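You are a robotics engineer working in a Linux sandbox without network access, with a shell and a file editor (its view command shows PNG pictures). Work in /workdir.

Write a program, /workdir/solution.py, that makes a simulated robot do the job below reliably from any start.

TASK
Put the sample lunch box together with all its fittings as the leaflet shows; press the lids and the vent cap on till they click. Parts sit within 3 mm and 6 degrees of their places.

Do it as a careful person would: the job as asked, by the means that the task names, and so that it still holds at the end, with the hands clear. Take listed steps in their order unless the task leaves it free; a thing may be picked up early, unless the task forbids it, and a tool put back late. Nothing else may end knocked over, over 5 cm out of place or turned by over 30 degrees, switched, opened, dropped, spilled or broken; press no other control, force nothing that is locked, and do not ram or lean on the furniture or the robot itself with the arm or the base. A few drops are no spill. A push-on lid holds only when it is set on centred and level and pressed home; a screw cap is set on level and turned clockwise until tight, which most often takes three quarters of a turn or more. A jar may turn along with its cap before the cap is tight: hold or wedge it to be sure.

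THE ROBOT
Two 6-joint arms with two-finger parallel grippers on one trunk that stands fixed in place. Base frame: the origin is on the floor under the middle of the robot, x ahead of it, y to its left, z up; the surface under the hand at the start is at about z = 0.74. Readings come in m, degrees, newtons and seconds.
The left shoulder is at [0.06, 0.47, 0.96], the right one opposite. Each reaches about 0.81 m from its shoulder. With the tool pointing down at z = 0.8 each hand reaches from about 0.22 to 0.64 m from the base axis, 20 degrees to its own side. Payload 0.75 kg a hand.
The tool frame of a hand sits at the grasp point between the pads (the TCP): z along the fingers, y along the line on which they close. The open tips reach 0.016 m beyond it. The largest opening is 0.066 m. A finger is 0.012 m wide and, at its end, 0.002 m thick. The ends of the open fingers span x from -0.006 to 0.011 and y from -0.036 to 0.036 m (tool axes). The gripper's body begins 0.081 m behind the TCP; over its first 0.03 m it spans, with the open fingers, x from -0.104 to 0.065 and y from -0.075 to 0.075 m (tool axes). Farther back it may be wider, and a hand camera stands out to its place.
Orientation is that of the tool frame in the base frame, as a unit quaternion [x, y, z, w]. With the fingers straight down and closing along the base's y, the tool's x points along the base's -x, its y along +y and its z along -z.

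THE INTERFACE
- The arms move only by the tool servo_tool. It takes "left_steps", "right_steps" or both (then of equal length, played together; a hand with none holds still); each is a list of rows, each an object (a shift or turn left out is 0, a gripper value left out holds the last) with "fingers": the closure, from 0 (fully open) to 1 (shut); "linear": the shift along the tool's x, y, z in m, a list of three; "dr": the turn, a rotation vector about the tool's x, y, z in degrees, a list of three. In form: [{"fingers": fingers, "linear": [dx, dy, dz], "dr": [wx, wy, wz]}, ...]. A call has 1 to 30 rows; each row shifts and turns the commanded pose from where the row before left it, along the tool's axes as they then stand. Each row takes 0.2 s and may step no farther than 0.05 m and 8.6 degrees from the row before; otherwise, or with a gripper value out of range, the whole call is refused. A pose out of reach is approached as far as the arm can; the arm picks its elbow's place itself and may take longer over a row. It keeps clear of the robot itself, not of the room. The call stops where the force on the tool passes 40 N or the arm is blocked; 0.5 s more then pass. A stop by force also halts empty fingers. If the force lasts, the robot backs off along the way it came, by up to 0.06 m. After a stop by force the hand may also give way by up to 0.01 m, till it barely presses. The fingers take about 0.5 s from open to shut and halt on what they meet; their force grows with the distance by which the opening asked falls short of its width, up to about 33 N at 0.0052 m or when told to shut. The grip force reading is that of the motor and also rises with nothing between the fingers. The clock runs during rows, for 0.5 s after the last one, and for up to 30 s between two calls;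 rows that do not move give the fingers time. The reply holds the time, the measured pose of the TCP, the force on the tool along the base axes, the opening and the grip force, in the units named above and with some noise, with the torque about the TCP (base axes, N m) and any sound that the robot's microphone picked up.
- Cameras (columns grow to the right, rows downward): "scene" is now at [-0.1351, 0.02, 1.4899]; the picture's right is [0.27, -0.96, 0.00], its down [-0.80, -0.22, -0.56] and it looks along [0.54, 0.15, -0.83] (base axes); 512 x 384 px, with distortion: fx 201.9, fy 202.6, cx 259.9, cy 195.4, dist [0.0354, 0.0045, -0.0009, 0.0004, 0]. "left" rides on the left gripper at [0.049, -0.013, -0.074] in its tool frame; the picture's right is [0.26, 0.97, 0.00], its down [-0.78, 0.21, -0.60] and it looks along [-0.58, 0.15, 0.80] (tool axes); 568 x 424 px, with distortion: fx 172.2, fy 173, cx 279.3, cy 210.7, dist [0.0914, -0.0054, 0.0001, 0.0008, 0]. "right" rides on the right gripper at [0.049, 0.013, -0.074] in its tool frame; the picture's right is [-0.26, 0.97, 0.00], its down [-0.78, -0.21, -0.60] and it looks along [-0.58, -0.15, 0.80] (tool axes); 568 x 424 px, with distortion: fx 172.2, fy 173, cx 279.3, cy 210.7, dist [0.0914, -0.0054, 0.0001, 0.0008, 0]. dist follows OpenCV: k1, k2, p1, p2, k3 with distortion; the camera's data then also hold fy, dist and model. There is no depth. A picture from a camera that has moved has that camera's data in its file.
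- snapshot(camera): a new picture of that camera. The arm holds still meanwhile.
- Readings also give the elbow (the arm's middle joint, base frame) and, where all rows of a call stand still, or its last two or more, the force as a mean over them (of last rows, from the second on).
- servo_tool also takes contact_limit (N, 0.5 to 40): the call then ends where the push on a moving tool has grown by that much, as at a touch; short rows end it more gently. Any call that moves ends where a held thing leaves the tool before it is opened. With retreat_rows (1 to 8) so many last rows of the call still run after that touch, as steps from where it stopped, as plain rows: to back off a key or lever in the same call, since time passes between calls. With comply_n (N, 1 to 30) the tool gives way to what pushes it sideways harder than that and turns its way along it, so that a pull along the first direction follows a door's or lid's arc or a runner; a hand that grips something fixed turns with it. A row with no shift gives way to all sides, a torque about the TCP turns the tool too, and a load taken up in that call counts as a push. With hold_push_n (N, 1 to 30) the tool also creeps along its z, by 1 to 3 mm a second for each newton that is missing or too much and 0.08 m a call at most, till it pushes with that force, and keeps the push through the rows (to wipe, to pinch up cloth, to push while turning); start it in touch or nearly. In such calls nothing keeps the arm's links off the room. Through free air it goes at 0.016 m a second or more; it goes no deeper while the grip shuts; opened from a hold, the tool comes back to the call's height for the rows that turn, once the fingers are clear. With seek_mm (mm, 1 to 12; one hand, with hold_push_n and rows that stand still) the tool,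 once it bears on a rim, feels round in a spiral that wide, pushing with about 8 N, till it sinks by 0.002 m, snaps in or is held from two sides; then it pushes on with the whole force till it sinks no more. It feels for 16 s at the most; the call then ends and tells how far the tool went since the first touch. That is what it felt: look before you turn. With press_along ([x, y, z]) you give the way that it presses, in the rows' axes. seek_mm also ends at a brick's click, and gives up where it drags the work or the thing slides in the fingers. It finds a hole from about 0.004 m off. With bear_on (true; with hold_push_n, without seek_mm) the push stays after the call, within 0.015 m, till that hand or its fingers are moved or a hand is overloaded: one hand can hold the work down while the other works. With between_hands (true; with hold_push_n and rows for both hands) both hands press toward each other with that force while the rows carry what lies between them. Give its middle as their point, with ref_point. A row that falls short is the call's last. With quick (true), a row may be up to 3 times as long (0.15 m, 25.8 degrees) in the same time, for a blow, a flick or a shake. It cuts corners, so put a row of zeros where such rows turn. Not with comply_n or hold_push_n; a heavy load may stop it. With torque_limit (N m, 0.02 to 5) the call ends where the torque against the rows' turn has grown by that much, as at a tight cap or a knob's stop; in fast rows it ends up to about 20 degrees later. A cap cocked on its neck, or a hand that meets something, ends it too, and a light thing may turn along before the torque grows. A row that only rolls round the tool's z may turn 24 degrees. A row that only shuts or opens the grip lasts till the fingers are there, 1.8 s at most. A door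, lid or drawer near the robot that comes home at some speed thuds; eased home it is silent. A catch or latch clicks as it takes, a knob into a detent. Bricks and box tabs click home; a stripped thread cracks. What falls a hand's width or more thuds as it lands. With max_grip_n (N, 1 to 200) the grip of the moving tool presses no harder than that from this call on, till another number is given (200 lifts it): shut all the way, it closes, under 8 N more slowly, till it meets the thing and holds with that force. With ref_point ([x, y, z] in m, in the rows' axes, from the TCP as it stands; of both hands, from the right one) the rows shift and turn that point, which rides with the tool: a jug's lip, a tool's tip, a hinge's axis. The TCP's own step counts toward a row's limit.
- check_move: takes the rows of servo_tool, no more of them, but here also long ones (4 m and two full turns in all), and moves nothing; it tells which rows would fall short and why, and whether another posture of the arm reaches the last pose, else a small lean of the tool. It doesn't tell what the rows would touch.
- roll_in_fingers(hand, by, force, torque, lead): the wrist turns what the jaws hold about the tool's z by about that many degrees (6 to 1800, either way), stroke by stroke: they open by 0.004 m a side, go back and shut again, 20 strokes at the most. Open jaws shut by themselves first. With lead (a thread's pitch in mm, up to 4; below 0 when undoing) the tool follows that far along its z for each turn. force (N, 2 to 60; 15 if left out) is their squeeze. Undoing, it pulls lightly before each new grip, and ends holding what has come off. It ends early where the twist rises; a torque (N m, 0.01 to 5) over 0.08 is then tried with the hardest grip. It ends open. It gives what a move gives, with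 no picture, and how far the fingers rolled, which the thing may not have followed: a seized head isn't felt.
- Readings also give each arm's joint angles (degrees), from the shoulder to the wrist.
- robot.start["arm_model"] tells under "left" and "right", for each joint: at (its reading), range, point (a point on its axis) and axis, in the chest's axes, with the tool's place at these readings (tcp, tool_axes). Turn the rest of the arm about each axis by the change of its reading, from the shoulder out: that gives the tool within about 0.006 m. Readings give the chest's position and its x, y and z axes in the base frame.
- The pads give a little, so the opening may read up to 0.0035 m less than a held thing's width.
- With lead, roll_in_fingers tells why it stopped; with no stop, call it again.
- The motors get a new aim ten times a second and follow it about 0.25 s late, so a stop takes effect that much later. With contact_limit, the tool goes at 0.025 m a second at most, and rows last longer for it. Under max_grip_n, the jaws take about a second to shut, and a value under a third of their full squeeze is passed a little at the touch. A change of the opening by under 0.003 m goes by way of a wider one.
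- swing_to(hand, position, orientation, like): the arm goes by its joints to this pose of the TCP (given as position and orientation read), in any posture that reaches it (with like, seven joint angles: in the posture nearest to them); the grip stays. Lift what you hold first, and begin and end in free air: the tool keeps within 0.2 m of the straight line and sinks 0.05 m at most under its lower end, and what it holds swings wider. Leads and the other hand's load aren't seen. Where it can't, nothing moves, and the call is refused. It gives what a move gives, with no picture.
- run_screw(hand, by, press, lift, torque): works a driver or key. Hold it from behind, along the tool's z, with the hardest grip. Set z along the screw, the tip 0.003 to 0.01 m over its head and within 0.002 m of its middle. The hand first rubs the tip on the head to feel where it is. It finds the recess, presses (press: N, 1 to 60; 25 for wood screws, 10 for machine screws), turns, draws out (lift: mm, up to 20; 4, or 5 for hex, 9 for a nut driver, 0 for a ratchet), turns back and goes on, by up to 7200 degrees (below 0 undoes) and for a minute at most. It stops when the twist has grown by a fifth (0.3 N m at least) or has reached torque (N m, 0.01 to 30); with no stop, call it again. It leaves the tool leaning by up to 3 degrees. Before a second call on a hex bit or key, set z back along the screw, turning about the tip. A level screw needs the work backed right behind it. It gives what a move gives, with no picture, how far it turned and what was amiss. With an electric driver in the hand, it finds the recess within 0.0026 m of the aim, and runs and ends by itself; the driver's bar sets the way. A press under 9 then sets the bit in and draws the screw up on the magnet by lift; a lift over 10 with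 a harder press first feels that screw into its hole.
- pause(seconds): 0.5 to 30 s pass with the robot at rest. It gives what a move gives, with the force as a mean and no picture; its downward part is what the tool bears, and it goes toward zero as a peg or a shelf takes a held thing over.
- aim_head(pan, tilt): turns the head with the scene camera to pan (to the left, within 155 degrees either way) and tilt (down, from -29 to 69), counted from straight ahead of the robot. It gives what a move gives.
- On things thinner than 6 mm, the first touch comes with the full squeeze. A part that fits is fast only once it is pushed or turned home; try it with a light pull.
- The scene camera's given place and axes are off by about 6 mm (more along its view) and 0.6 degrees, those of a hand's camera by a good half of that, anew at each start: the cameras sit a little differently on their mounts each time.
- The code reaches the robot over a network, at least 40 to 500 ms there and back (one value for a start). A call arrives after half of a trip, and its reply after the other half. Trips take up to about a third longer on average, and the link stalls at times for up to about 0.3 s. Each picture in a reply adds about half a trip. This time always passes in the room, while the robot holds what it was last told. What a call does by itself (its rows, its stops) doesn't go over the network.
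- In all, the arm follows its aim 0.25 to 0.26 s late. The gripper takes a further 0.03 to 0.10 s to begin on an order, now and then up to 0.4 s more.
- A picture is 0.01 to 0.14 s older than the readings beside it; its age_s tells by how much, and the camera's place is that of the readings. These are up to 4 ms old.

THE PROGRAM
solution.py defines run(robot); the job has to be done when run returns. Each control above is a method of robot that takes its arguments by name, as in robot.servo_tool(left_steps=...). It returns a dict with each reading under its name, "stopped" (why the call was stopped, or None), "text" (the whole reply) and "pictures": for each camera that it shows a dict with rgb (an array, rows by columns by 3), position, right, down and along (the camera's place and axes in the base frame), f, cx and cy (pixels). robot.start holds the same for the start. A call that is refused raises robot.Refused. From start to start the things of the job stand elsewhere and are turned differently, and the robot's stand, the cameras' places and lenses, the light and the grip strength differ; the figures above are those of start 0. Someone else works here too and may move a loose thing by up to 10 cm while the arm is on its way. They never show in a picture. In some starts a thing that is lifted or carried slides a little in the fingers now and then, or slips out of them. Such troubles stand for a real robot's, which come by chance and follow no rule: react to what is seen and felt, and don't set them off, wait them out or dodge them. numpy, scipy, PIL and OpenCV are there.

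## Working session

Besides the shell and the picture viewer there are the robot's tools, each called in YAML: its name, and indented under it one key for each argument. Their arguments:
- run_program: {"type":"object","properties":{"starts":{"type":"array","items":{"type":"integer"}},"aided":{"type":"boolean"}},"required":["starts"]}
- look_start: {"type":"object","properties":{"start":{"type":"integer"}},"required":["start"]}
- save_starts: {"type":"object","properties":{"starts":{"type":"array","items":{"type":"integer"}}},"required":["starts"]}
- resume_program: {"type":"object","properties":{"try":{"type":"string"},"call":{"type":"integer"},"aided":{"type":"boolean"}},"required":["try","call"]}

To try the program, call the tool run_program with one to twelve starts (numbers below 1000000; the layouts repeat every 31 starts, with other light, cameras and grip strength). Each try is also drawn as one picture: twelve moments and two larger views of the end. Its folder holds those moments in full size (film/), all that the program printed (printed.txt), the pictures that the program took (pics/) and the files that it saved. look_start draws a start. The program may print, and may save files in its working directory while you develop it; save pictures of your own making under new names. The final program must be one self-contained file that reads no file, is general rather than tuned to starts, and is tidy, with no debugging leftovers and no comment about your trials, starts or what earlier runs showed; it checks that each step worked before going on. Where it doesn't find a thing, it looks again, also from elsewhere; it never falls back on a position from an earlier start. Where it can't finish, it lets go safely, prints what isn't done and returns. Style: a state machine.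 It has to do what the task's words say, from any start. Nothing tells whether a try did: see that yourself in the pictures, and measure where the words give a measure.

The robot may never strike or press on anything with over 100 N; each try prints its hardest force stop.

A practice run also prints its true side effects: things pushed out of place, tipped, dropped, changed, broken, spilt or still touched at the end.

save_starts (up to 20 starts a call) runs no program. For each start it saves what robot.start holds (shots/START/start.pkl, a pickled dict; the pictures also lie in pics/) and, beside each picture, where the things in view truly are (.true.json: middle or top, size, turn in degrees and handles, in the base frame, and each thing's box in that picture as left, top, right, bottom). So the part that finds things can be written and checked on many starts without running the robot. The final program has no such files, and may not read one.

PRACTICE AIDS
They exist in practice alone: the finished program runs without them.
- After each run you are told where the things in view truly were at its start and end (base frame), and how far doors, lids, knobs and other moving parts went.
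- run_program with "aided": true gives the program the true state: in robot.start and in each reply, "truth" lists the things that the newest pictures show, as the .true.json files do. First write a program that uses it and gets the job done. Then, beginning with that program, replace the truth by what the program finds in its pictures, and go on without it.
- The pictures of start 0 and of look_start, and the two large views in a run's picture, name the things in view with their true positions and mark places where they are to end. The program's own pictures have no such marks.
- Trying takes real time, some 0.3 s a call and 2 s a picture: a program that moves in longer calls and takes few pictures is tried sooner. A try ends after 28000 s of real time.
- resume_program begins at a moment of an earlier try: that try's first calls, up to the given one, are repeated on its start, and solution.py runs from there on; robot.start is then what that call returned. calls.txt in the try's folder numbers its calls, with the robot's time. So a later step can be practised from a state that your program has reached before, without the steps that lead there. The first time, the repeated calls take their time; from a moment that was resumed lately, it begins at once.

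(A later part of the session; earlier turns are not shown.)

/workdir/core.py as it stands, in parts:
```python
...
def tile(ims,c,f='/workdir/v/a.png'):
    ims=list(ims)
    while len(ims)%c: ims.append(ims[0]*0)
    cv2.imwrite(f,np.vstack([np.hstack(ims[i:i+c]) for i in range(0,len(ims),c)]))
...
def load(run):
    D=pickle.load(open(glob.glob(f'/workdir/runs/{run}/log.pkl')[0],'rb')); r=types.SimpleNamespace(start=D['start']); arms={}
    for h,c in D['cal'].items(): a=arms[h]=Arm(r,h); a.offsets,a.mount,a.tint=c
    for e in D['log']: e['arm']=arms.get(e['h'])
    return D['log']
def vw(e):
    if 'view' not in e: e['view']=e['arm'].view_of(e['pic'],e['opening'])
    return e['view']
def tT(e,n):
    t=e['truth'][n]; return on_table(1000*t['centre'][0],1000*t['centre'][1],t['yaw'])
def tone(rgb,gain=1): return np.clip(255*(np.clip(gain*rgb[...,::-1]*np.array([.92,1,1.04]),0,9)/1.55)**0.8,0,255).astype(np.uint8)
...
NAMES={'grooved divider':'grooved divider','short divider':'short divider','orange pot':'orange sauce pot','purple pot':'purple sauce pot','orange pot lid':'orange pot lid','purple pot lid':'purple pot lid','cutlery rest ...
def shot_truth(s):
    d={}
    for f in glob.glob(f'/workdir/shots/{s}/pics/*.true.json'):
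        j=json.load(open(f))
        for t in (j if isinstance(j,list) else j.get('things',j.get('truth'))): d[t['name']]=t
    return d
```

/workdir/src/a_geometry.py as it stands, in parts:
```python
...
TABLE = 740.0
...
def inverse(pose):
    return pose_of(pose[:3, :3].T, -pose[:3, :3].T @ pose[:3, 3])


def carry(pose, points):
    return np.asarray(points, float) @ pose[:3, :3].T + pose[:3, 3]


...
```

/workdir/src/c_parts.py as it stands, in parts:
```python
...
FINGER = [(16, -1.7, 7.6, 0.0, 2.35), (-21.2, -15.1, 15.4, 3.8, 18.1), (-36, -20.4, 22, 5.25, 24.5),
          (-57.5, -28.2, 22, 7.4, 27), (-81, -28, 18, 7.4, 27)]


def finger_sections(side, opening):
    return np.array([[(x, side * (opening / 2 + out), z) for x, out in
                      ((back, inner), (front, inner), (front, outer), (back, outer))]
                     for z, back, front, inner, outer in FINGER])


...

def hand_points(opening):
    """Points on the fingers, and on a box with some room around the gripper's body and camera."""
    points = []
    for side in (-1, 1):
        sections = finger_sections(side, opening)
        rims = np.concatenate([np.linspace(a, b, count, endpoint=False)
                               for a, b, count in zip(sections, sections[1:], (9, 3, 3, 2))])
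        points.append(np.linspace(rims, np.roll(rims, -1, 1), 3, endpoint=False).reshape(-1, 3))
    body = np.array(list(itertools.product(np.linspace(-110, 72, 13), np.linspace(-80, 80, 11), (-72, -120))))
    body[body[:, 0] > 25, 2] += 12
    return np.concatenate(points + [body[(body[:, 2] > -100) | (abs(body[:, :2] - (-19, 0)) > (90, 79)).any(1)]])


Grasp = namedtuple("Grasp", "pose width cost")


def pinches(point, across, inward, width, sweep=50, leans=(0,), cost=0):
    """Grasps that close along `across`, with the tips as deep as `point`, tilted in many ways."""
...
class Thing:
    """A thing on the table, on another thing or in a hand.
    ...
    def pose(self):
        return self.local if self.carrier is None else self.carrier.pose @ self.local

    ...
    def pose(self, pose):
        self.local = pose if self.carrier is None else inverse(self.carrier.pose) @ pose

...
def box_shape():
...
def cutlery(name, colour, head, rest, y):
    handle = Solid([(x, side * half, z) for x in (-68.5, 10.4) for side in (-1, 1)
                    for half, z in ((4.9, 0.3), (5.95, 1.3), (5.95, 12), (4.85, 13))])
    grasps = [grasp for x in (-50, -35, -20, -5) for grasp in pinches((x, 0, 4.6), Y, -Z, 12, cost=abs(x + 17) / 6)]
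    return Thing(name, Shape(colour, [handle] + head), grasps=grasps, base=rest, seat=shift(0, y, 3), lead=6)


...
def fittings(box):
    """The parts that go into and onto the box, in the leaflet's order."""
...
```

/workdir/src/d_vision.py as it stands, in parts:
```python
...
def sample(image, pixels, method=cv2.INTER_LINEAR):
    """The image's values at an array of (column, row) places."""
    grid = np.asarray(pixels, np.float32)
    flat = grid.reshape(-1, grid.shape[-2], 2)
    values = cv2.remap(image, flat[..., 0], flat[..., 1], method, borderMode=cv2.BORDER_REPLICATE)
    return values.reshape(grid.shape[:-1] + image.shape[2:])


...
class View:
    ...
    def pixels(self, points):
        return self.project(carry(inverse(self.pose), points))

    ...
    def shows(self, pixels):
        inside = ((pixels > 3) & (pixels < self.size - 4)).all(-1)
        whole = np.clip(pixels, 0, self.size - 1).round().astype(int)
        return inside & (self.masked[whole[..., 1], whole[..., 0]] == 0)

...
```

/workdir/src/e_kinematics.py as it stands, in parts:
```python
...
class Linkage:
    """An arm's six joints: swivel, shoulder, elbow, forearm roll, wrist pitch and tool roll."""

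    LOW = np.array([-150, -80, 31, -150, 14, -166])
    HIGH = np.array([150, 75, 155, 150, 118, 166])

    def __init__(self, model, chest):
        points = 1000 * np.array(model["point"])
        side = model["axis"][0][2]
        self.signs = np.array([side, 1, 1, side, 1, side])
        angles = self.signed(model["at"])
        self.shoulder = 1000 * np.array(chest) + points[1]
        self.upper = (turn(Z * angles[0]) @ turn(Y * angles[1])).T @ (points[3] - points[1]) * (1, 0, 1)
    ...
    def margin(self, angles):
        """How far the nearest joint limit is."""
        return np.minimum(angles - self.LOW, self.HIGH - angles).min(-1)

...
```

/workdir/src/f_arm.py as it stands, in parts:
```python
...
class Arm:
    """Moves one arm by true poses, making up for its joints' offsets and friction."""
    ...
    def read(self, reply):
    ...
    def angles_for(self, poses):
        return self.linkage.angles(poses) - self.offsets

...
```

```bash
cd /workdir && cat src/g_room.py src/h_calibration.py src/i_planning.py exp/common.py core.py
```

```text
# ---------------------------------------------------------------- free room

class Room:
    """How high things stand on the table, with several margins around them."""

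    CORNER, SIZE = np.array([100, -520]), np.array([720, 1100])
    MARGINS = (1, 2, 4, 7)

    def __init__(self, placed):
        heights = np.zeros(self.SIZE, np.uint8)
        solids = [carry(pose, solid.corners) for shape, pose in placed for solid in shape.solids]
        for corners in sorted(solids, key=lambda corners: corners[:, 2].max()):
            rim = cv2.convexHull((8 * (corners[:, :2] - self.CORNER)[:, ::-1]).astype(np.int32))
            cv2.fillConvexPoly(heights, rim, int(np.clip(corners[:, 2].max() - TABLE + 0.5, 0, 255)), shift=3)
        self.maps = np.stack([cv2.dilate(heights, cv2.getStructuringElement(cv2.MORPH_ELLIPSE, (2 * margin + 1,) * 2))
                              for margin in self.MARGINS], -1)

    def heights(self, points):
        cells = np.clip(points[..., :2] - self.CORNER + 0.5, 0, self.SIZE - 1).astype(int)
        return self.maps[cells[..., 0], cells[..., 1]]

    def clearance(self, poses, points):
        """For each pose, the widest margin that its points keep sideways, or 0."""
        poses = np.asarray(poses, np.float32)
        points = points.astype(np.float32) @ poses[:, :3, :3].transpose(0, 2, 1) + poses[:, None, :3, 3]
        free = (self.heights(points) < points[..., 2:] - TABLE).all(1)
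        return np.r_[0, self.MARGINS][free.sum(1)]


DOWN = spin(Y, 180)
BEARINGS = np.array([spin(Z, toward) @ spin(Y, -tilt) @ spin(Z, roll) @ DOWN for tilt in range(0, 61, 12)
                     for toward in range(-120, 121, 20 if tilt else 360) for roll in range(0, 360, 20)])


def viewpoint(arm, room, target, distance, wish):
    """Joint angles from which an arm's camera sees a point well; wish(angles, sights) adds to their cost."""
    sights = unit([(0, -0.25, 1), (0, -0.42, 1), (0.5, -0.5, 1), (-0.5, -0.5, 1), (0, 0.1, 1)]) @ arm.mount[:3, :3].T
    spots = arm.mount[:3, 3] + np.concatenate([sights * distance * stretch for stretch in (1, 1.3, 1.8)])
    costs = np.repeat(np.add.outer((0, 30, 70), (2, 0, 15, 15, 20)).ravel(), len(BEARINGS)).astype(float)
    poses = np.concatenate([shift(*target) @ BEARINGS @ shift(*-spot) for spot in spots])
    angles, sights = arm.angles_for(poses), unit(target - (poses @ arm.mount)[:, :3, 3])
    costs += wish(angles, sights)
    order = np.flatnonzero(arm.linkage.margin(angles) > 4)
    order = order[np.argsort(costs[order])]
    hand = hand_points(WIDEST)
    for first in range(0, len(order), 100):
        some = order[first:first + 100]
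        clear = room.clearance(shift(z=-25) @ poses[some], hand) == Room.MARGINS[-1]
        if clear.any():
            return angles[some[clear][0]], costs[some[clear][0]]
    return None, np.inf


# ---------------------------------------------------------------- calibration

class Calibration:
    """A Kalman filter for the arms' joint offsets and camera mounts, and for the box's place."""

    def __init__(self, arms, box):
        self.arms, self.box, self.first_pose = arms, box, box.pose
        self.state = np.zeros(27)
        self.covariance = spread(*2 * (1.2, 0.7, 0.7, 2.5, 1.0, 2.5, 2.6, 2.6, 4.2, 0.35, 0.35, 0.35), 20, 20, 5)

    def apply(self, state):
        for arm, own in zip(self.arms, (state[:12], state[12:24])):
            arm.offsets, arm.mount = own[:6], arm.given_mount @ from_twist(own[6:])
        if self.first_pose is not None:
            self.box.pose = self.first_pose @ shift(*state[24:26]) @ spin(Z, state[26])

    def absorb(self, arm, matcher, place, wobble):
        """Learns from where a picture shows a shape that the state puts at place()."""
        def seen(state):
            self.apply(state)
            return inverse(arm.pose @ arm.mount) @ place()

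        varied = [seen(self.state + 0.01 * step) for step in np.eye(len(self.state))]
        expected = seen(self.state)
        slopes = np.stack([to_twist(inverse(expected) @ pose) / 0.01 for pose in varied], 1)
        doubt = slopes @ self.covariance @ slopes.T + wobble
        guess = matcher.view.pose @ expected
        fit = matcher.fit(guess, doubt)
        self.last_fit = fit
        if fit.support < 0.5 or fit.count < 60:
            return False
        gain = self.covariance @ slopes.T @ np.linalg.inv(doubt)
        self.state = self.state + gain @ to_twist(inverse(guess) @ fit.pose)
        self.covariance = self.covariance - gain @ (doubt - fit.covariance) @ gain.T
        self.apply(self.state)
        return True

    def absorb_fingers(self, arm, view):
        matcher = Matcher(View(view.picture, view.pose, tint=view.tint), fingers_shape(arm.opening))
        return self.absorb(arm, matcher, lambda: arm.pose, spread(0.1, 0.1, 0.15, 0.1, 0.1, 0.1))

    def absorb_box(self, arm, view):
        wobble = spread(0.3, 0.3, 0.3, 0.15, 0.15, 0.1)
        return self.absorb(arm, Matcher(view, self.box.shape), lambda: self.box.pose, wobble)


# ---------------------------------------------------------------- planning

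RISE = 70.0
CRAMP = np.array([np.inf, 25, 14, 0, 5, 0, 0, 0])
Reach = namedtuple("Reach", "costs turns clearances")


def strain(arm, tools, *others):
    """How awkward tool poses are for an arm that must also get straight to the other poses."""
    first, cost = arm.angles_for(tools), 0
    for angles in (first, *map(arm.angles_for, others)):
        margin = arm.linkage.margin(angles)
        fine = (margin > 0) & (abs(angles - first).max(-1) < 70)
        cost = cost + np.where(fine, np.maximum(20 - margin, 0) ** 2 / 60, np.inf)
    return cost


def reach(arm, room, thing, pose):
    """For each grasp, the cost of holding a thing at a pose, and which of its turns is best."""
    tools = pose @ thing.turns[:, None] @ np.array([grasp.pose for grasp in thing.grasps])
    costs = strain(arm, tools, shift(z=RISE) @ tools) + np.where(tools[..., 2, 2] < -0.45, 0, np.inf)
    widths, clearances = np.array([grasp.width for grasp in thing.grasps]), np.zeros(costs.shape, int)
    for width in set(widths):
        chosen = np.isfinite(costs) & (widths == width)
        clearances[chosen] = room.clearance(tools[chosen], hand_points(width + 3))
    costs += CRAMP[clearances]
    best = costs.argmin(0), np.arange(len(widths))
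    return Reach(costs[best], thing.turns[best[0]], clearances[best])

np.set_printoptions(precision=2,suppress=True,linewidth=170)
import pickle,types,time
class Rec:
    def __init__(s,robot):
        s.r=robot; s.start=robot.start; s.Refused=robot.Refused; s.truth={t['name']:t for t in robot.start.get('truth',[])}
    def __getattr__(s,n):
        def f(**k):
            r=getattr(s.r,n)(**k)
            if n=='snapshot': s.truth={**s.truth,**{t['name']:t for t in r.get('truth',[])}}
            return r
        return f
    def T(s,n): t=s.truth[n]; return on_table(1000*t['centre'][0],1000*t['centre'][1],t['yaw'])
def prepare(robot,log,P):
    arms=[Arm(robot,'left'),Arm(robot,'right')]
    box=types.SimpleNamespace(shape=box_shape(),pose=robot.T('sample lunch box')); C=Calibration(arms,box)
    C.covariance[24:,24:]=spread(.4,.4,.4)
    def park(a): a.swing(a.angles_for(shift(330,470*a.outward,1030)@DOWN))
    def look(a,tag):
        v=a.look(); log.append(dict(h=a.side,tag=tag,pic=v.picture,opening=a.opening,truth=robot.truth)); return v
    room=Room([(Shape('wood',[block((100,800),(-500,560),(0,62))]),on_table(0,0)),(Shape('wood',[block((235,400),(-600,600),(0,250))]),on_table(*box.pose[:2,3]))])
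    for a in arms: park(a)
    for a in arms:
        for x,tilt,w in ((320,-3,66),(420,5,66),(510,14,66)):
            a.through([a.angles_for(shift(x,20+180*a.outward,1025)@spin(Y,180-tilt)@spin(Z,15*a.outward))],opening=w); v=look(a,'survey'); C.absorb_fingers(a,v); P(a.angles)
        for r4,r6,d,w in ((0,0,220,66),(-30,-65,200,66),(30,-130,200,50),(0,0,160,66),(30,65,200,40),(-30,130,200,66)):
            q,c=viewpoint(a,room,box.pose[:3,3]+30*Z,d,lambda q,s:abs(q[:,3]-r4)*.5+abs(q[:,5]-r6)*.5+angle_between(s,-Z)*.7+np.maximum(50-q[:,2],0))
            a.through([q],opening=w); v=look(a,'box'); C.absorb_fingers(a,v); ok=C.absorb_box(a,v); P(q,c,a.angles-q,ok,C.last_fit[1:3],a.offsets)
        a.through([a.angles_for(shift(330,470*a.outward,1030)@DOWN)])
    return arms,box,C,room,look
def save(robot,log,arms):
    pickle.dump(dict(log=log,start={k:v for k,v in robot.start.items()},cal={a.side:(a.offsets,a.mount,a.tint) for a in arms}),open('log.pkl','wb'))
import glob,pickle
for f in sorted(glob.glob('/workdir/src/[a-y]_*.py')): exec(compile(open(f).read(),f,'exec'))
np.set_printoptions(precision=1,suppress=True,linewidth=170)
def camT(p):
    u,_,v=np.linalg.svd(np.array([p['right'],p['down'],p['along']],float).T); return pose_of(u@v,1000*np.array(p['position']))
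def truthT(e,name):
    t=[t for t in e['truth'] if t['name']==name]
    return on_table(1000*t[0]['centre'][0],1000*t[0]['centre'][1],t[0]['yaw']) if t else None
def draw(view,items,scale=2,crop=None):
    im=view.rgb[...,::-1]*np.array([.92,1,1.04]); im=np.clip(255*(im/1.55)**0.8,0,255).astype(np.uint8)
    im=cv2.resize(im,None,fx=scale,fy=scale,interpolation=cv2.INTER_CUBIC); allp=[]
    for it in items:
        pts,px,n,k=Matcher(view,it[0],it[2] if len(it)>2 else ()).visible(it[1]); allp.append(px)
        for u,kk in zip((px+.5)*scale-.5,k): cv2.circle(im,tuple(np.round(u*16).astype(int)),14,[(0,0,255),(255,0,0),(0,255,255),(255,0,255)][kk],-1,cv2.LINE_AA,4)
    if crop:
        px=np.concatenate(allp) if allp else np.zeros((0,2)); c=(px.min(0)+px.max(0))/2*scale if len(px) else view.size*scale/2
        im=cv2.getRectSubPix(im,crop,(float(int(c[0])),float(int(c[1]))))
    return im
def tile(ims,c,f='/workdir/v/a.png'):
    ims=list(ims)
    while len(ims)%c: ims.append(ims[0]*0)
    cv2.imwrite(f,np.vstack([np.hstack(ims[i:i+c]) for i in range(0,len(ims),c)]))
import types,sys,time
def load(run):
    D=pickle.load(open(glob.glob(f'/workdir/runs/{run}/log.pkl')[0],'rb')); r=types.SimpleNamespace(start=D['start']); arms={}
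    for h,c in D['cal'].items(): a=arms[h]=Arm(r,h); a.offsets,a.mount,a.tint=c
    for e in D['log']: e['arm']=arms.get(e['h'])
    return D['log']
def vw(e):
    if 'view' not in e: e['view']=e['arm'].view_of(e['pic'],e['opening'])
    return e['view']
def tT(e,n):
    t=e['truth'][n]; return on_table(1000*t['centre'][0],1000*t['centre'][1],t['yaw'])
def tone(rgb,gain=1): return np.clip(255*(np.clip(gain*rgb[...,::-1]*np.array([.92,1,1.04]),0,9)/1.55)**0.8,0,255).astype(np.uint8)
def zoom(v,c,mm,size,items=(),xdir=None,gain=1):
    eye=v.pose[:3,3]; z=unit(c-eye)
    x=unit(np.cross(z,Z)) if xdir is None else unit(xdir-z*(xdir@z))
    y=np.cross(z,x)
    if y[2]>0: x,y=-x,-y
    s=mm/size[0]; u,w=np.meshgrid((np.arange(size[0])-size[0]/2)*s,(np.arange(size[1])-size[1]/2)*s)
    im=np.ascontiguousarray(tone(sample(v.rgb,v.pixels(c+u[...,None]*x+w[...,None]*y),cv2.INTER_CUBIC),gain))
    for it in items:
        pts,px,n,k=Matcher(v,it[0],it[2] if len(it)>2 else ()).visible(it[1]); P=carry(it[1],pts)-eye; P=P/(P@z)[:,None]*norm(c-eye)
        for p,kk in zip(P,k): cv2.circle(im,(int(16*(p@x/s+size[0]/2)),int(16*(p@y/s+size[1]/2))),12,[(0,0,255),(255,0,0),(0,255,255),(255,0,255)][kk],-1,cv2.LINE_AA,4)
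    return im
import json
NAMES={'grooved divider':'grooved divider','short divider':'short divider','orange pot':'orange sauce pot','purple pot':'purple sauce pot','orange pot lid':'orange pot lid','purple pot lid':'purple pot lid','cutlery rest':'cutlery rest','spoon':'thick spoon','fork':'thick fork','box lid':'lunch box lid','vent cap':'vent cap','box':'sample lunch box','divider holder':'divider holder','numeral holder':'numeral holder'}
def shot_truth(s):
    d={}
    for f in glob.glob(f'/workdir/shots/{s}/pics/*.true.json'):
        j=json.load(open(f))
        for t in (j if isinstance(j,list) else j.get('things',j.get('truth'))): d[t['name']]=t
    return d
```

View /workdir/start0/pics/000_scene.png

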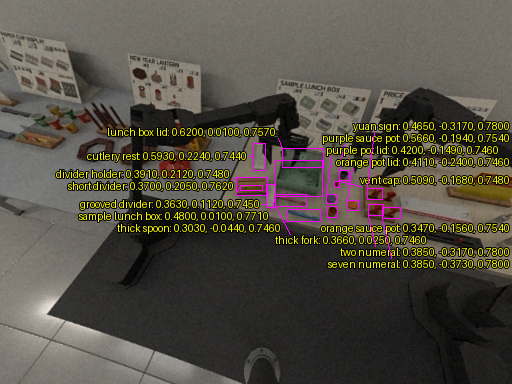

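```bash
cd /workdir && ls runs/012_start4 runs/012_start4/film | head -50; cat exp/t3.py; cat t.py; python3 -c "
from core import *
d=shot_truth(0)
for k,v in d.items(): print(v)
"
```

```text
runs/012_start4:
calls.txt
film
film.png
log.pkl
out.txt
pics
printed.txt
solution.py

runs/012_start4/film:
00_0s.png
01_13s.png
02_21s.png
03_38s.png
04_56s.png
05_61s.png
06_81s.png
07_87s.png
08_103s.png
09_118s.png
10_124s.png
11_139s.png
def run(robot):
    robot=Rec(robot); out=open('out.txt','w'); log=[]; t0=time.time()
    def P(*a): print('%.0f'%(time.time()-t0),*a,file=out,flush=True)
    arms,box,C,room,look=prepare(robot,log,lambda *a:0)
    L,R=arms
    def probe(a,T,tag):
        tw=to_twist(inverse(a.command)@T); r=robot.check_move(**{a.side+'_steps':[dict(linear=list(tw[:3]/1000),dr=list(tw[3:]))]}); P(tag,a.linkage.angles(T),r['text'][-260:])
    R.through([R.angles_for(shift(300,-200,900)@DOWN)])
    for x,y,z,yaw,t in((230,-200,760,0,0),(230,-200,760,0,30),(230,-200,780,0,45),(230,-200,760,170,0),(200,-100,760,90,0),(170,-100,760,0,0),(230,-320,760,0,0),(260,-320,760,0,20),(260,-100,830,0,40),(658,-470,760,0,0),(662,-470,760,0,0)): probe(R,shift(x,y,z)@spin(Z,yaw)@spin(Y,180-t),(x,y,z,yaw,t))
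    A=shift(400,-10,1010)@spin(Z,-90)@spin(Y,110); R.through([R.angles_for(shift(400,-170,1010)@spin(Z,90)@spin(Y,100))])
    for T in (A,shift(400,60,900)@DOWN,shift(400,60,900)@spin(Z,90)@DOWN,shift(400,60,900)@spin(Z,-90)@DOWN):
        L.through([L.angles_for(T)]); look(R,'hand'); log[-1]['other']=L.pose; P(L.angles_for(T)-L.angles,L.reply['text'][-200:])
    for y in (-30,-50,-70,-90,-110): probe(L,shift(400,y,900)@spin(Z,-90)@DOWN,y)
    save(robot,log,arms)
exec(open('core.py').read())
for s in range(31):
    st=pickle.load(open(f'shots/{s}/start.pkl','rb')); r=types.SimpleNamespace(start=st); arms=[Arm(r,h) for h in('left','right')]; e={'truth':shot_truth(s)}
    box=Thing('box',box_shape()); box.pose=tT(e,NAMES['box']); parts=fittings(box)
    for p in parts: p.pose=tT(e,NAMES[p.name])
    g=parts[0]; z=e['truth'][g.name]['centre'][2]
    g.pose=g.pose@(g.lies[2] if z<.752 else shift(z=5*(z>.76))); parts[1].pose=parts[1].pose@shift(z=5)
    two=e['truth']['two numeral']['centre']
    fixed=[(Shape('wood',[block((-70,70),(-21,64),(0,17))]),parts[1].pose@shift(z=-5)),(Shape('wood',[block((-20,180),(-80,24),(0,77))]),on_table(1000*two[0],1000*two[1])),(box.shape,box.pose)]
    o='%2d %3.0f %4.0f %4.0f'%(s,*box.pose[:2,3],heading(box.pose[:3,0])+90)
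    for p in parts:
        room=Room(fixed+[(q.shape,q.pose) for q in parts if q is not p]); gc=np.array([g.cost for g in p.grasps])
        A=[reach(a,room,p,p.pose).costs for a in arms]; B=[reach(a,room,p,p.goal).costs for a in arms]; d=[(a+b+gc).min() for a,b in zip(A,B)]
        f=lambda C:''.join(c if np.isfinite(x).any() else '' for c,x in zip('lr',C)) or '!'
        o+=' %6s'%('%s%.0f'%('LR'[np.argmin(d)],min(d)) if min(d)<1e9 else f(A)+'>'+f(B))
        p.ride(p.base,p.goal)
    print(o)
{'name': 'sample lunch box', 'centre': [0.48, 0.01, 0.771], 'size': [0.19, 0.126, 0.062], 'yaw': -90.0, 'tilt': 0, 'foot_top_z': [0.74, 0.802], 'box': [164, 150, 284, 240]}
{'name': 'grooved divider', 'centre': [0.363, 0.112, 0.745], 'size': [0.119, 0.009, 0.035], 'yaw': -169.0, 'tilt': 81, 'foot_top_z': [0.738, 0.752], 'box': [284, 105, 308, 178]}
{'name': 'short divider', 'centre': [0.37, 0.205, 0.762], 'size': [0.097, 0.004, 0.035], 'yaw': -72.0, 'tilt': 0, 'foot_top_z': [0.745, 0.78], 'box': [315, 157, 378, 171]}
{'name': 'orange sauce pot', 'centre': [0.347, -0.156, 0.754], 'size': [0.036, 0.036, 0.028], 'yaw': 173.0, 'tilt': 0, 'foot_top_z': [0.74, 0.768], 'box': [91, 69, 139, 106]}
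{'name': 'purple sauce pot', 'centre': [0.566, -0.194, 0.754], 'size': [0.036, 0.036, 0.028], 'yaw': 156.0, 'tilt': 0, 'foot_top_z': [0.74, 0.768]}
{'name': 'cutlery rest', 'centre': [0.593, 0.224, 0.744], 'size': [0.182, 0.056, 0.009], 'yaw': 9.0, 'tilt': 0, 'foot_top_z': [0.74, 0.749], 'box': [298, 216, 331, 271]}
{'name': 'thick spoon', 'centre': [0.303, -0.044, 0.746], 'size': [0.139, 0.022, 0.013], 'yaw': -94.0, 'tilt': 0, 'foot_top_z': [0.74, 0.753], 'box': [145, 45, 251, 100]}
{'name': 'thick fork', 'centre': [0.366, 0.025, 0.746], 'size': [0.14, 0.021, 0.013], 'yaw': -93.0, 'tilt': 0, 'foot_top_z': [0.74, 0.753], 'box': [203, 116, 285, 151]}
{'name': 'orange pot lid', 'centre': [0.411, -0.24, 0.746], 'size': [0.041, 0.041, 0.012], 'yaw': 75.0, 'tilt': 0, 'foot_top_z': [0.74, 0.751], 'box': [47, 102, 91, 136]}
{'name': 'purple pot lid', 'centre': [0.42, -0.149, 0.746], 'size': [0.041, 0.041, 0.012], 'yaw': 71.0, 'tilt': 0, 'foot_top_z': [0.74, 0.751], 'box': [124, 128, 157, 156]}
{'name': 'lunch box lid', 'centre': [0.62, 0.01, 0.757], 'size': [0.197, 0.133, 0.035], 'yaw': -90.0, 'tilt': 0, 'foot_top_z': [0.74, 0.775], 'box': [187, 228, 269, 265]}
{'name': 'vent cap', 'centre': [0.509, -0.168, 0.748], 'size': [0.02, 0.02, 0.016], 'yaw': -142.0, 'tilt': 0, 'foot_top_z': [0.74, 0.756]}
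{'name': 'divider holder', 'centre': [0.391, 0.212, 0.748], 'size': [0.14, 0.085, 0.017], 'yaw': -72.0, 'tilt': 0, 'foot_top_z': [0.74, 0.757], 'box': [303, 143, 387, 197]}
{'name': 'two numeral', 'centre': [0.385, -0.317, 0.78], 'size': [0.038, 0.008, 0.071], 'yaw': -90.0, 'tilt': 0, 'foot_top_z': [0.745, 0.816], 'box': [-34, 74, -1, 89]}
{'name': 'seven numeral', 'centre': [0.385, -0.373, 0.78], 'size': [0.038, 0.008, 0.07], 'yaw': -90.0, 'tilt': 0, 'foot_top_z': [0.745, 0.815]}
{'name': 'yuan sign', 'centre': [0.465, -0.317, 0.78], 'size': [0.038, 0.008, 0.07], 'yaw': -90.0, 'tilt': 0, 'foot_top_z': [0.745, 0.815], 'box': [-29, 136, 35, 157]}
```

```bash
cd /workdir && cat > t3.py <<'E'
from core import *
L=load('012_start4')
ims=[]
for e in L:
    if e['tag']=='hand':
        v=vw(e); im=tone(v.rgb,1.6); im=cv2.resize(im,None,fx=1.5,fy=1.5,interpolation=cv2.INTER_CUBIC)
        T=e['other']
        for p in hand_points(66):
            if p[2]<-59:
                u=(v.pixels(carry(T,p[None]))[0]+.5)*1.5; cv2.circle(im,(int(u[0]),int(u[1])),1,(0,0,255),-1)
        ims.append(im)
tile(ims,2)
E
python3 t3.py
```

```text
(no output)
```

View /workdir/v/a.png

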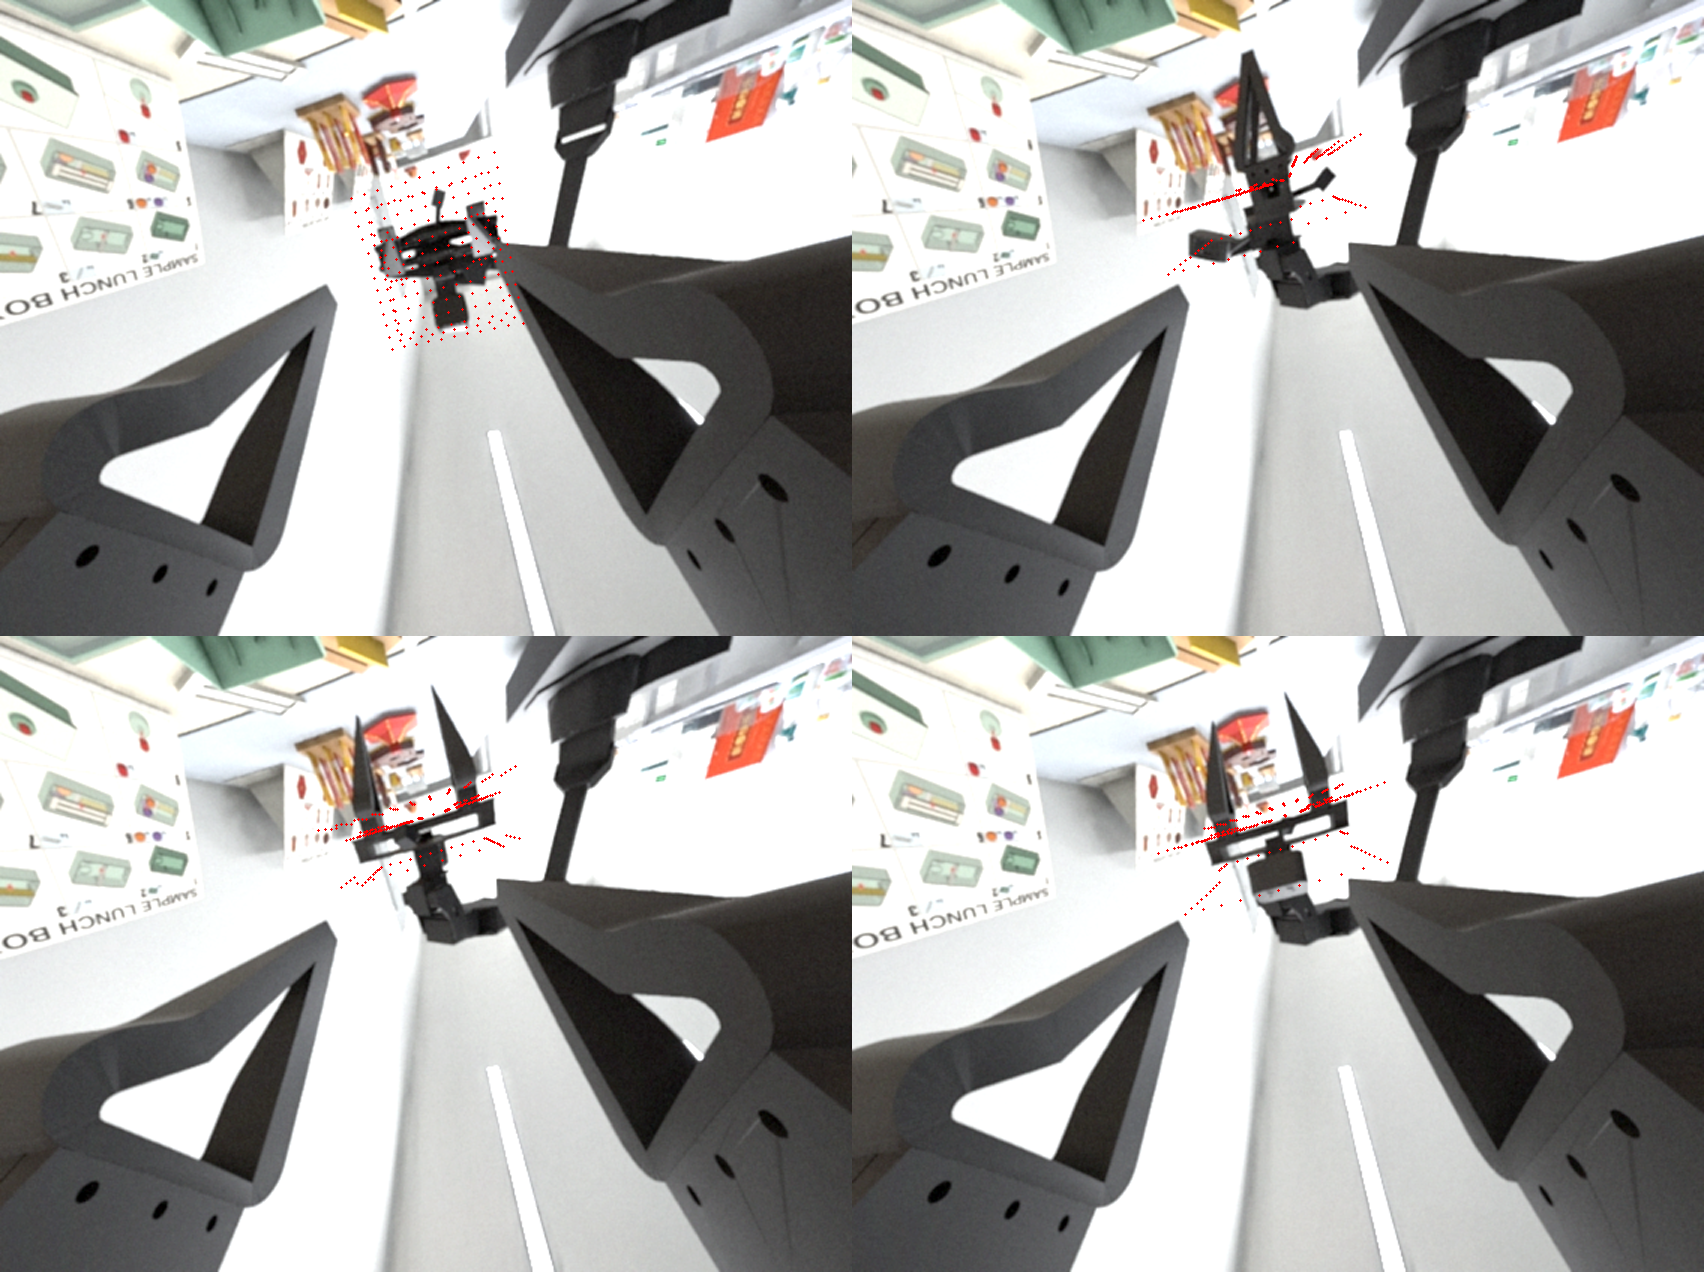

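View /workdir/runs/012_start4/film.png

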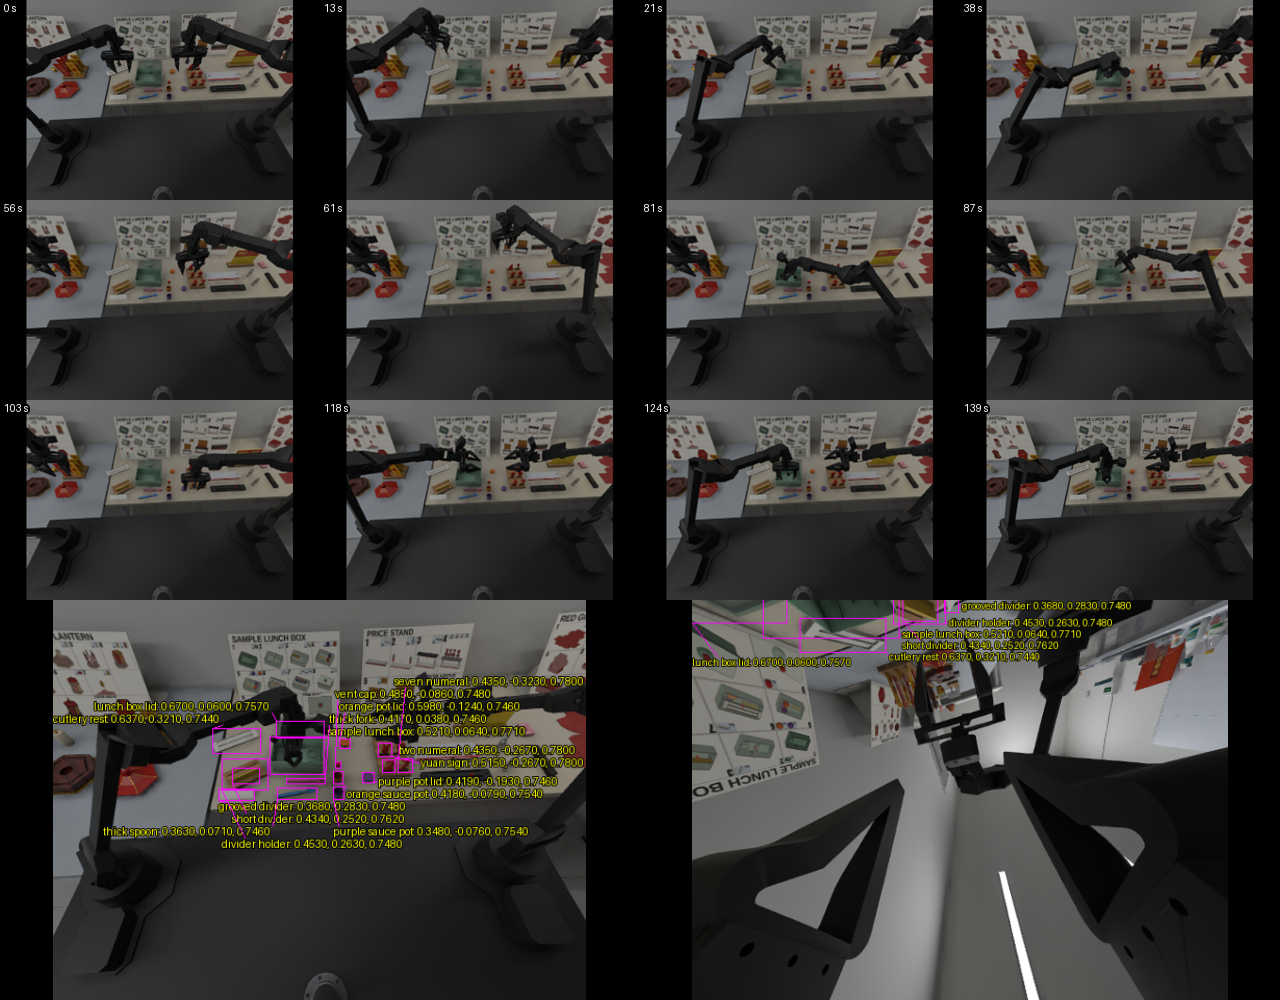

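```bash
cd /workdir && cat > t3.py <<'E'
from core import *
L=[e for e in load('012_start4') if e['tag']=='hand']
def rect(e,o,a,b,r1,r2,s=2.2):
    v=vw(e); u,w=np.meshgrid(np.arange(r1[0],r1[1],1/s),np.arange(r2[0],r2[1],1/s))
    P=carry(e['other'],np.array(o)+u[...,None]*a+w[...,None]*b)
    im=np.ascontiguousarray(tone(sample(v.rgb,v.pixels(P),cv2.INTER_CUBIC),2.2))
    for k in range(-200,200,20):
        x=int((k-r1[0])*s); y=int((k-r2[0])*s)
        for k2 in range(-200,200,20): cv2.circle(im,(x,int((k2-r2[0])*s)),1,(0,0,255),-1)
        cv2.putText(im,str(k),(x-12,10),0,.33,(255,0,0)); cv2.putText(im,str(k),(0,y+4),0,.33,(255,0,0))
    print(carry(inverse(e['other']),v.pose[:3,3]))
    return im
tile([rect(L[0],(0,0,-90),X,Y,(-130,100),(-115,115)),rect(L[1],(0,0,0),X,Z,(-130,100),(-200,30)),rect(L[2],(0,0,0),Y,Z,(-115,115),(-200,30))],3)
E
python3 t3.py
```

```text
[-48.9 -15.6 241.4]
[  15.7 -313.3  -73.4]
[312.3  17.1 -73.7]
```

View /workdir/v/a.png

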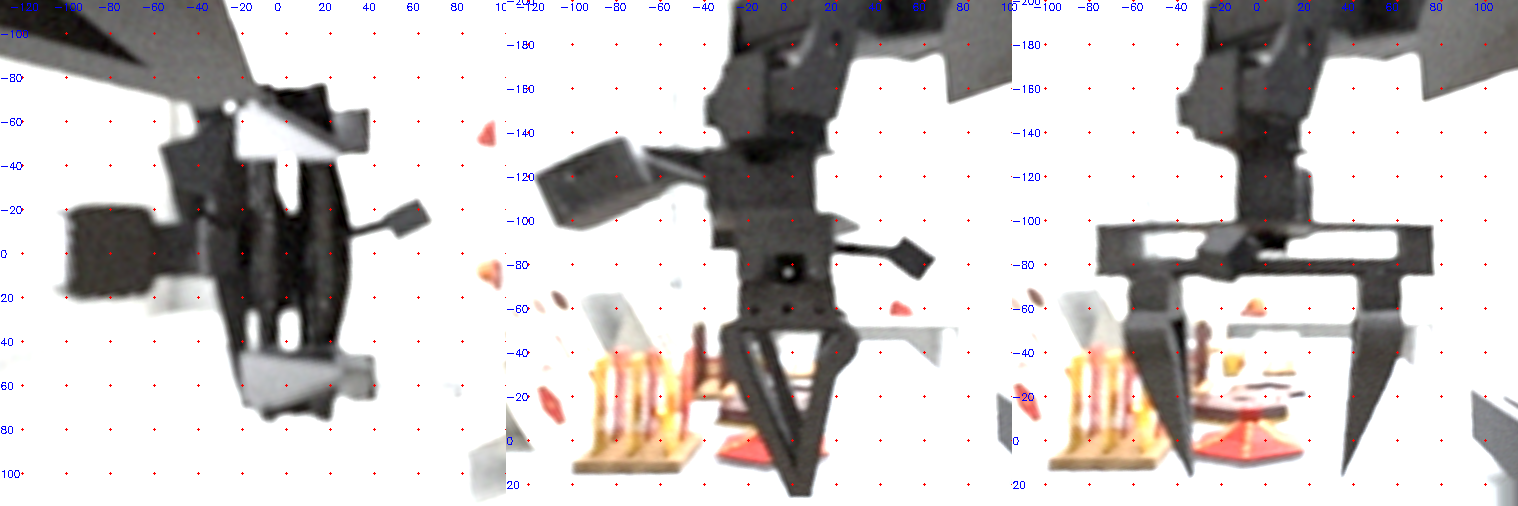

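```bash
cd /workdir && python3 - <<'E'
import re
p='src/c_parts.py'; s=open(p).read()
a=s.index('def hand_points'); b=s.index('Grasp = namedtuple')
s=s[:a]+'''def hand_points(opening):
    """Points on the surface of the fingers and of the gripper's body."""
    points = []
    for side in (-1, 1):
        sections = finger_sections(side, opening)
        rims = np.concatenate([np.linspace(a, b, count, endpoint=False)
                               for a, b, count in zip(sections, sections[1:], (9, 3, 3, 2))])
        points.append(np.linspace(rims, np.roll(rims, -1, 1), 3, endpoint=False).reshape(-1, 3))
    for spans in BODY:
        grid = np.array(list(itertools.product(*(np.linspace(a, b, (b - a) // 12 + 2) for a, b in spans))))
        points.append(grid[np.isclose(grid[..., None], spans).sum((1, 2)) >= 2])
    return np.concatenate(points)


'''+s[b:]
s=s.replace('''(-81, -28, 18, 7.4, 27)]
''','''(-81, -28, 18, 7.4, 27)]
# The spans in x, y and z of the gripper's rail, its camera, the housing opposite and the wrist.
BODY = [((-24, 23), (-80, 80), (-100, -73)), ((23, 68), (-27, 27), (-95, -70)),
        ((-112, -30), (-25, 25), (-138, -93)), ((-45, 45), (-45, 45), (-170, -130))]
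''')
s=s.replace("pinches((x, 0, 4.6), Y, -Z, 12, cost=abs(x + 17) / 6)","pinches((x, 0, 4.6), Y, -Z, 12, leans=(-10, 0, 10), cost=abs(x + 17) / 6)")
open(p,'w').write(s)
p='src/e_kinematics.py'; s=open(p).read(); s=s.replace("[150, 75, 155","[150, 69, 155"); open(p,'w').write(s)
E
python3 -c "
from core import *
print(len(hand_points(10)))"; time python3 t.py
```

```text
668
 0 480   10    0  lr>lr     L1    R18    R10    R15    R19     L3    L16    L17   !>lr     R3
 1 480  110    0    l>l     L0     L9    L15    L22    r>l     L1    L14    r>l     L7    R13
 2 472  -15    4  lr>lr     L2    R14     R9    R15    R16     L4    R30    R37   l>lr     R2
 3 430   60    0   l>lr     L0    L10    R13    R16    R22     L0    R21    L15     L5     R3
 4 521   64   -5    l>l     L2   lr>l    L11    r>l    r>l     L4    L22    L24   !>lr    R11
 5 476  -32    0   l>lr     L3    R12     R7    R14    R15     L8    R17    R28     R7     R2
 6 418   33    2  lr>lr     L0    L13     R8    R18    R16     L0    L22    R20     L3     R2
 7 469   26    1   l>lr     L0    R17    R11    R16    R20     L4    L24    L35   !>lr     R8
 8 419   -8   -1   l>lr     L0     R6     R2    R14    R14     L1    R17    L25    R10     R1
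 9 463   67  -11   lr>l     L0    R37     L4    L39    r>l     L0    L24    L18    L18     R5
10 430   10    0   l>lr     L0    R12     R8    R14    R15     L1    L15    L15    L14     R2
11 424  125   -3     L2     L0    L11     L6    L24    r>l     L0    L16    L20     L2     R9
12 469    2   -3   l>lr     L1    R16     R9    R21    R17     L3    L16    L19    L56     R2
13 480   60    0    l>l     L0    L27    r>l    r>l    r>l     L2    L15    L15    L27     L2
14 480   10    0   !>lr     L1    R18    R10    R16    R19     L3    L16    L17   !>lr     R3
15 410   -6    2   l>lr     L0     R6     R2    R14    R15     L1    R26    L22    L11     R1
16 474   18   -5   l>lr     L1    R16    R11    R26    R20     L3    L22    L18   !>lr     R3
17 413  103    2   lr>l     L0     L2     L2   r>lr    L18     L0    L19   r>lr     L2     R6
18 530  160    0    l>l     L0    L44    L13    L23    !>l     L0    L14    L20    L12     L1
19 480  160    0     L2     L0    L12     L6    !>l    L25     L0    L14    L40     L4     L0
20 468   41    3   l>lr     L0   r>lr    R13    R18    R22     L1    L18    L40    L12     R6
21 430   60    0  lr>lr     L0    R28     L7    R16    R25     L0    L14    L15     L5     R4
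22 470   51   -2     L3     L0    R32    R21    R27    L22     L1    L21    L35    L14     L2
23 417   14    2     L3     L0    R10     R3    R14    R17     L0    L26    R18    R13     R2
24 510   83   -6    l>l     L1    r>l    L48    r>l    r>l    L13    L20    L32   !>lr    R11
25 480   10    0     L6     L1    R18    R10    R15    R19     L3    L16    R23   !>lr     R3
26 415   10   -1     L3     L0     R8     R3    R14    R15     L1    L17    L20    L14     R1
27 464   50    0   l>lr     L0    L25     L8    R18    R25     L1    L15    L35    L12     R6
28 480   10    0   l>lr     L1    R18    R10    R15    R19     L5    L16    L17   !>lr     R3
29 480   60    0    l>l     L0    L26    r>l    r>l    L20     L1    L15    L15    L45    R10
30 430   60    0     L2     L0    L17    L10    R16    R22     L0    L14    L15    R10     R3
real	0m53.843s
user	0m51.893s
sys	0m2.091s
```

```bash
cd /workdir && cat > t3.py <<'E'
exec(open('core.py').read())
for s,n in ((18,'purple pot lid'),(19,'orange pot lid'),(14,'grooved divider')):
    st=pickle.load(open(f'shots/{s}/start.pkl','rb')); r=types.SimpleNamespace(start=st); arms=[Arm(r,h) for h in('left','right')]; e={'truth':shot_truth(s)}
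    print(s,{k:(int(1000*v['centre'][0]),int(1000*v['centre'][1]),v['yaw']) for k,v in e['truth'].items()})
    box=Thing('box',box_shape()); box.pose=tT(e,NAMES['box']); parts=fittings(box)
    for p in parts: p.pose=tT(e,NAMES[p.name])
    g=parts[0]; g.pose=g.pose@g.lies[2]
    p=[p for p in parts if p.name==n][0]
    for a in arms:
        tools = p.pose @ p.turns[:, None] @ np.array([grasp.pose for grasp in p.grasps]); q=a.angles_for(tools); m=a.linkage.margin(q)
        i=np.unravel_index(m.argmax(),m.shape); print(a.side,m.max(),q[i],(m>0).sum(),np.degrees(np.arccos(-tools[m>0][:,2,2])).min(initial=99))
print(arms[0].linkage.__dict__)
E
python3 t3.py
```

```text
18 {'sample lunch box': (530, 160, -90.0), 'grooved divider': (563, 454, 35.0), 'short divider': (361, 365, -85.0), 'orange sauce pot': (540, -74, 45.0), 'purple sauce pot': (452, -85, -133.0), 'cutlery rest': (569, 357, -180.0), 'thick spoon': (356, 175, -98.0), 'thick fork': (430, 176, -90.0), 'orange pot lid': (492, 17, 64.0), 'purple pot lid': (618, -60, -66.0), 'lunch box lid': (682, 205, -91.0), 'vent cap': (417, 25, -2.0), 'two numeral': (435, -167, -90.0), 'seven numeral': (435, -223, -90.0), 'yuan sign': (515, -167, -90.0), 'nine numeral': (515, -223, -90.0)}
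left -19.76762660387783 [-37.9  85.4  11.2 -32.7  41.8  44.5] 0 99.0
right 7.6989877192492315 [ 34.4  61.3  57.   16.   22.9 157.8] 98 29.999999999999993
19 {'sample lunch box': (480, 160, -90.0), 'grooved divider': (393, 354, 103.0), 'short divider': (353, 345, -77.0), 'orange sauce pot': (456, 29, 157.0), 'purple sauce pot': (370, -42, -15.0), 'cutlery rest': (504, 380, -109.0), 'thick spoon': (334, 180, -91.0), 'thick fork': (387, 181, -93.0), 'orange pot lid': (620, -112, -57.0), 'purple pot lid': (544, -11, -174.0), 'lunch box lid': (620, 160, -90.0), 'vent cap': (320, 76, -137.0), 'two numeral': (385, -167, -90.0), 'divider holder': (374, 349, -77.0), 'seven numeral': (385, -223, -90.0), 'yuan sign': (465, -167, -90.0)}
left -19.778573576991377 [-43.5  85.1  11.2 -17.9  35.8  23.4] 0 99.0
right 11.618960010735535 [ 27.4  57.4  65.3  39.9  25.6 122.9] 184 25.000000000000004
14 {'sample lunch box': (480, 10, -90.0), 'grooved divider': (640, 242, -120.0), 'short divider': (322, 192, -97.0), 'orange sauce pot': (490, -212, 146.0), 'purple sauce pot': (318, -219, -18.0), 'cutlery rest': (501, 280, -65.0), 'thick spoon': (316, 28, -84.0), 'thick fork': (374, 20, -79.0), 'orange pot lid': (569, -176, -173.0), 'purple pot lid': (402, -164, -97.0), 'lunch box lid': (620, 10, -90.0), 'vent cap': (409, -252, 44.0), 'divider holder': (344, 190, -97.0), 'two numeral': (385, -317, -90.0), 'yuan sign': (465, -317, -90.0), 'seven numeral': (385, -373, -90.0)}
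left -19.771287712584108 [ -4.6  84.9  11.2 -45.8 105.  111.6] 0 99.0
right -19.7772167493523 [ 52.5  82.5  11.2  -8.3 135.7 169.2] 0 99.0
{'signs': array([-1.,  1.,  1., -1.,  1., -1.]), 'shoulder': array([ 60. , 470. , 960.1]), 'upper': array([ 59.6,  -0. , 300. ]), 'fore': np.float64(299.98694971615015), 'hand': np.float64(199.6553530461931)}
```

```bash
cd /workdir && cat > t3.py <<'E'
from core import *
L=[e for e in load('012_start4') if e['tag']=='survey']
ims=[]
g=np.stack(np.meshgrid(np.arange(820,180,-2.),np.arange(560,-500,-2.),TABLE,indexing='ij'),-1)[:,:,0]
for e in L:
    v=vw(e); px=v.pixels(g); im=tone(sample(v.rgb,px)); im[~v.shows(px)]//=3; ims.append(im)
tile(ims,3)
E
python3 t3.py
```

```text
(no output)
```

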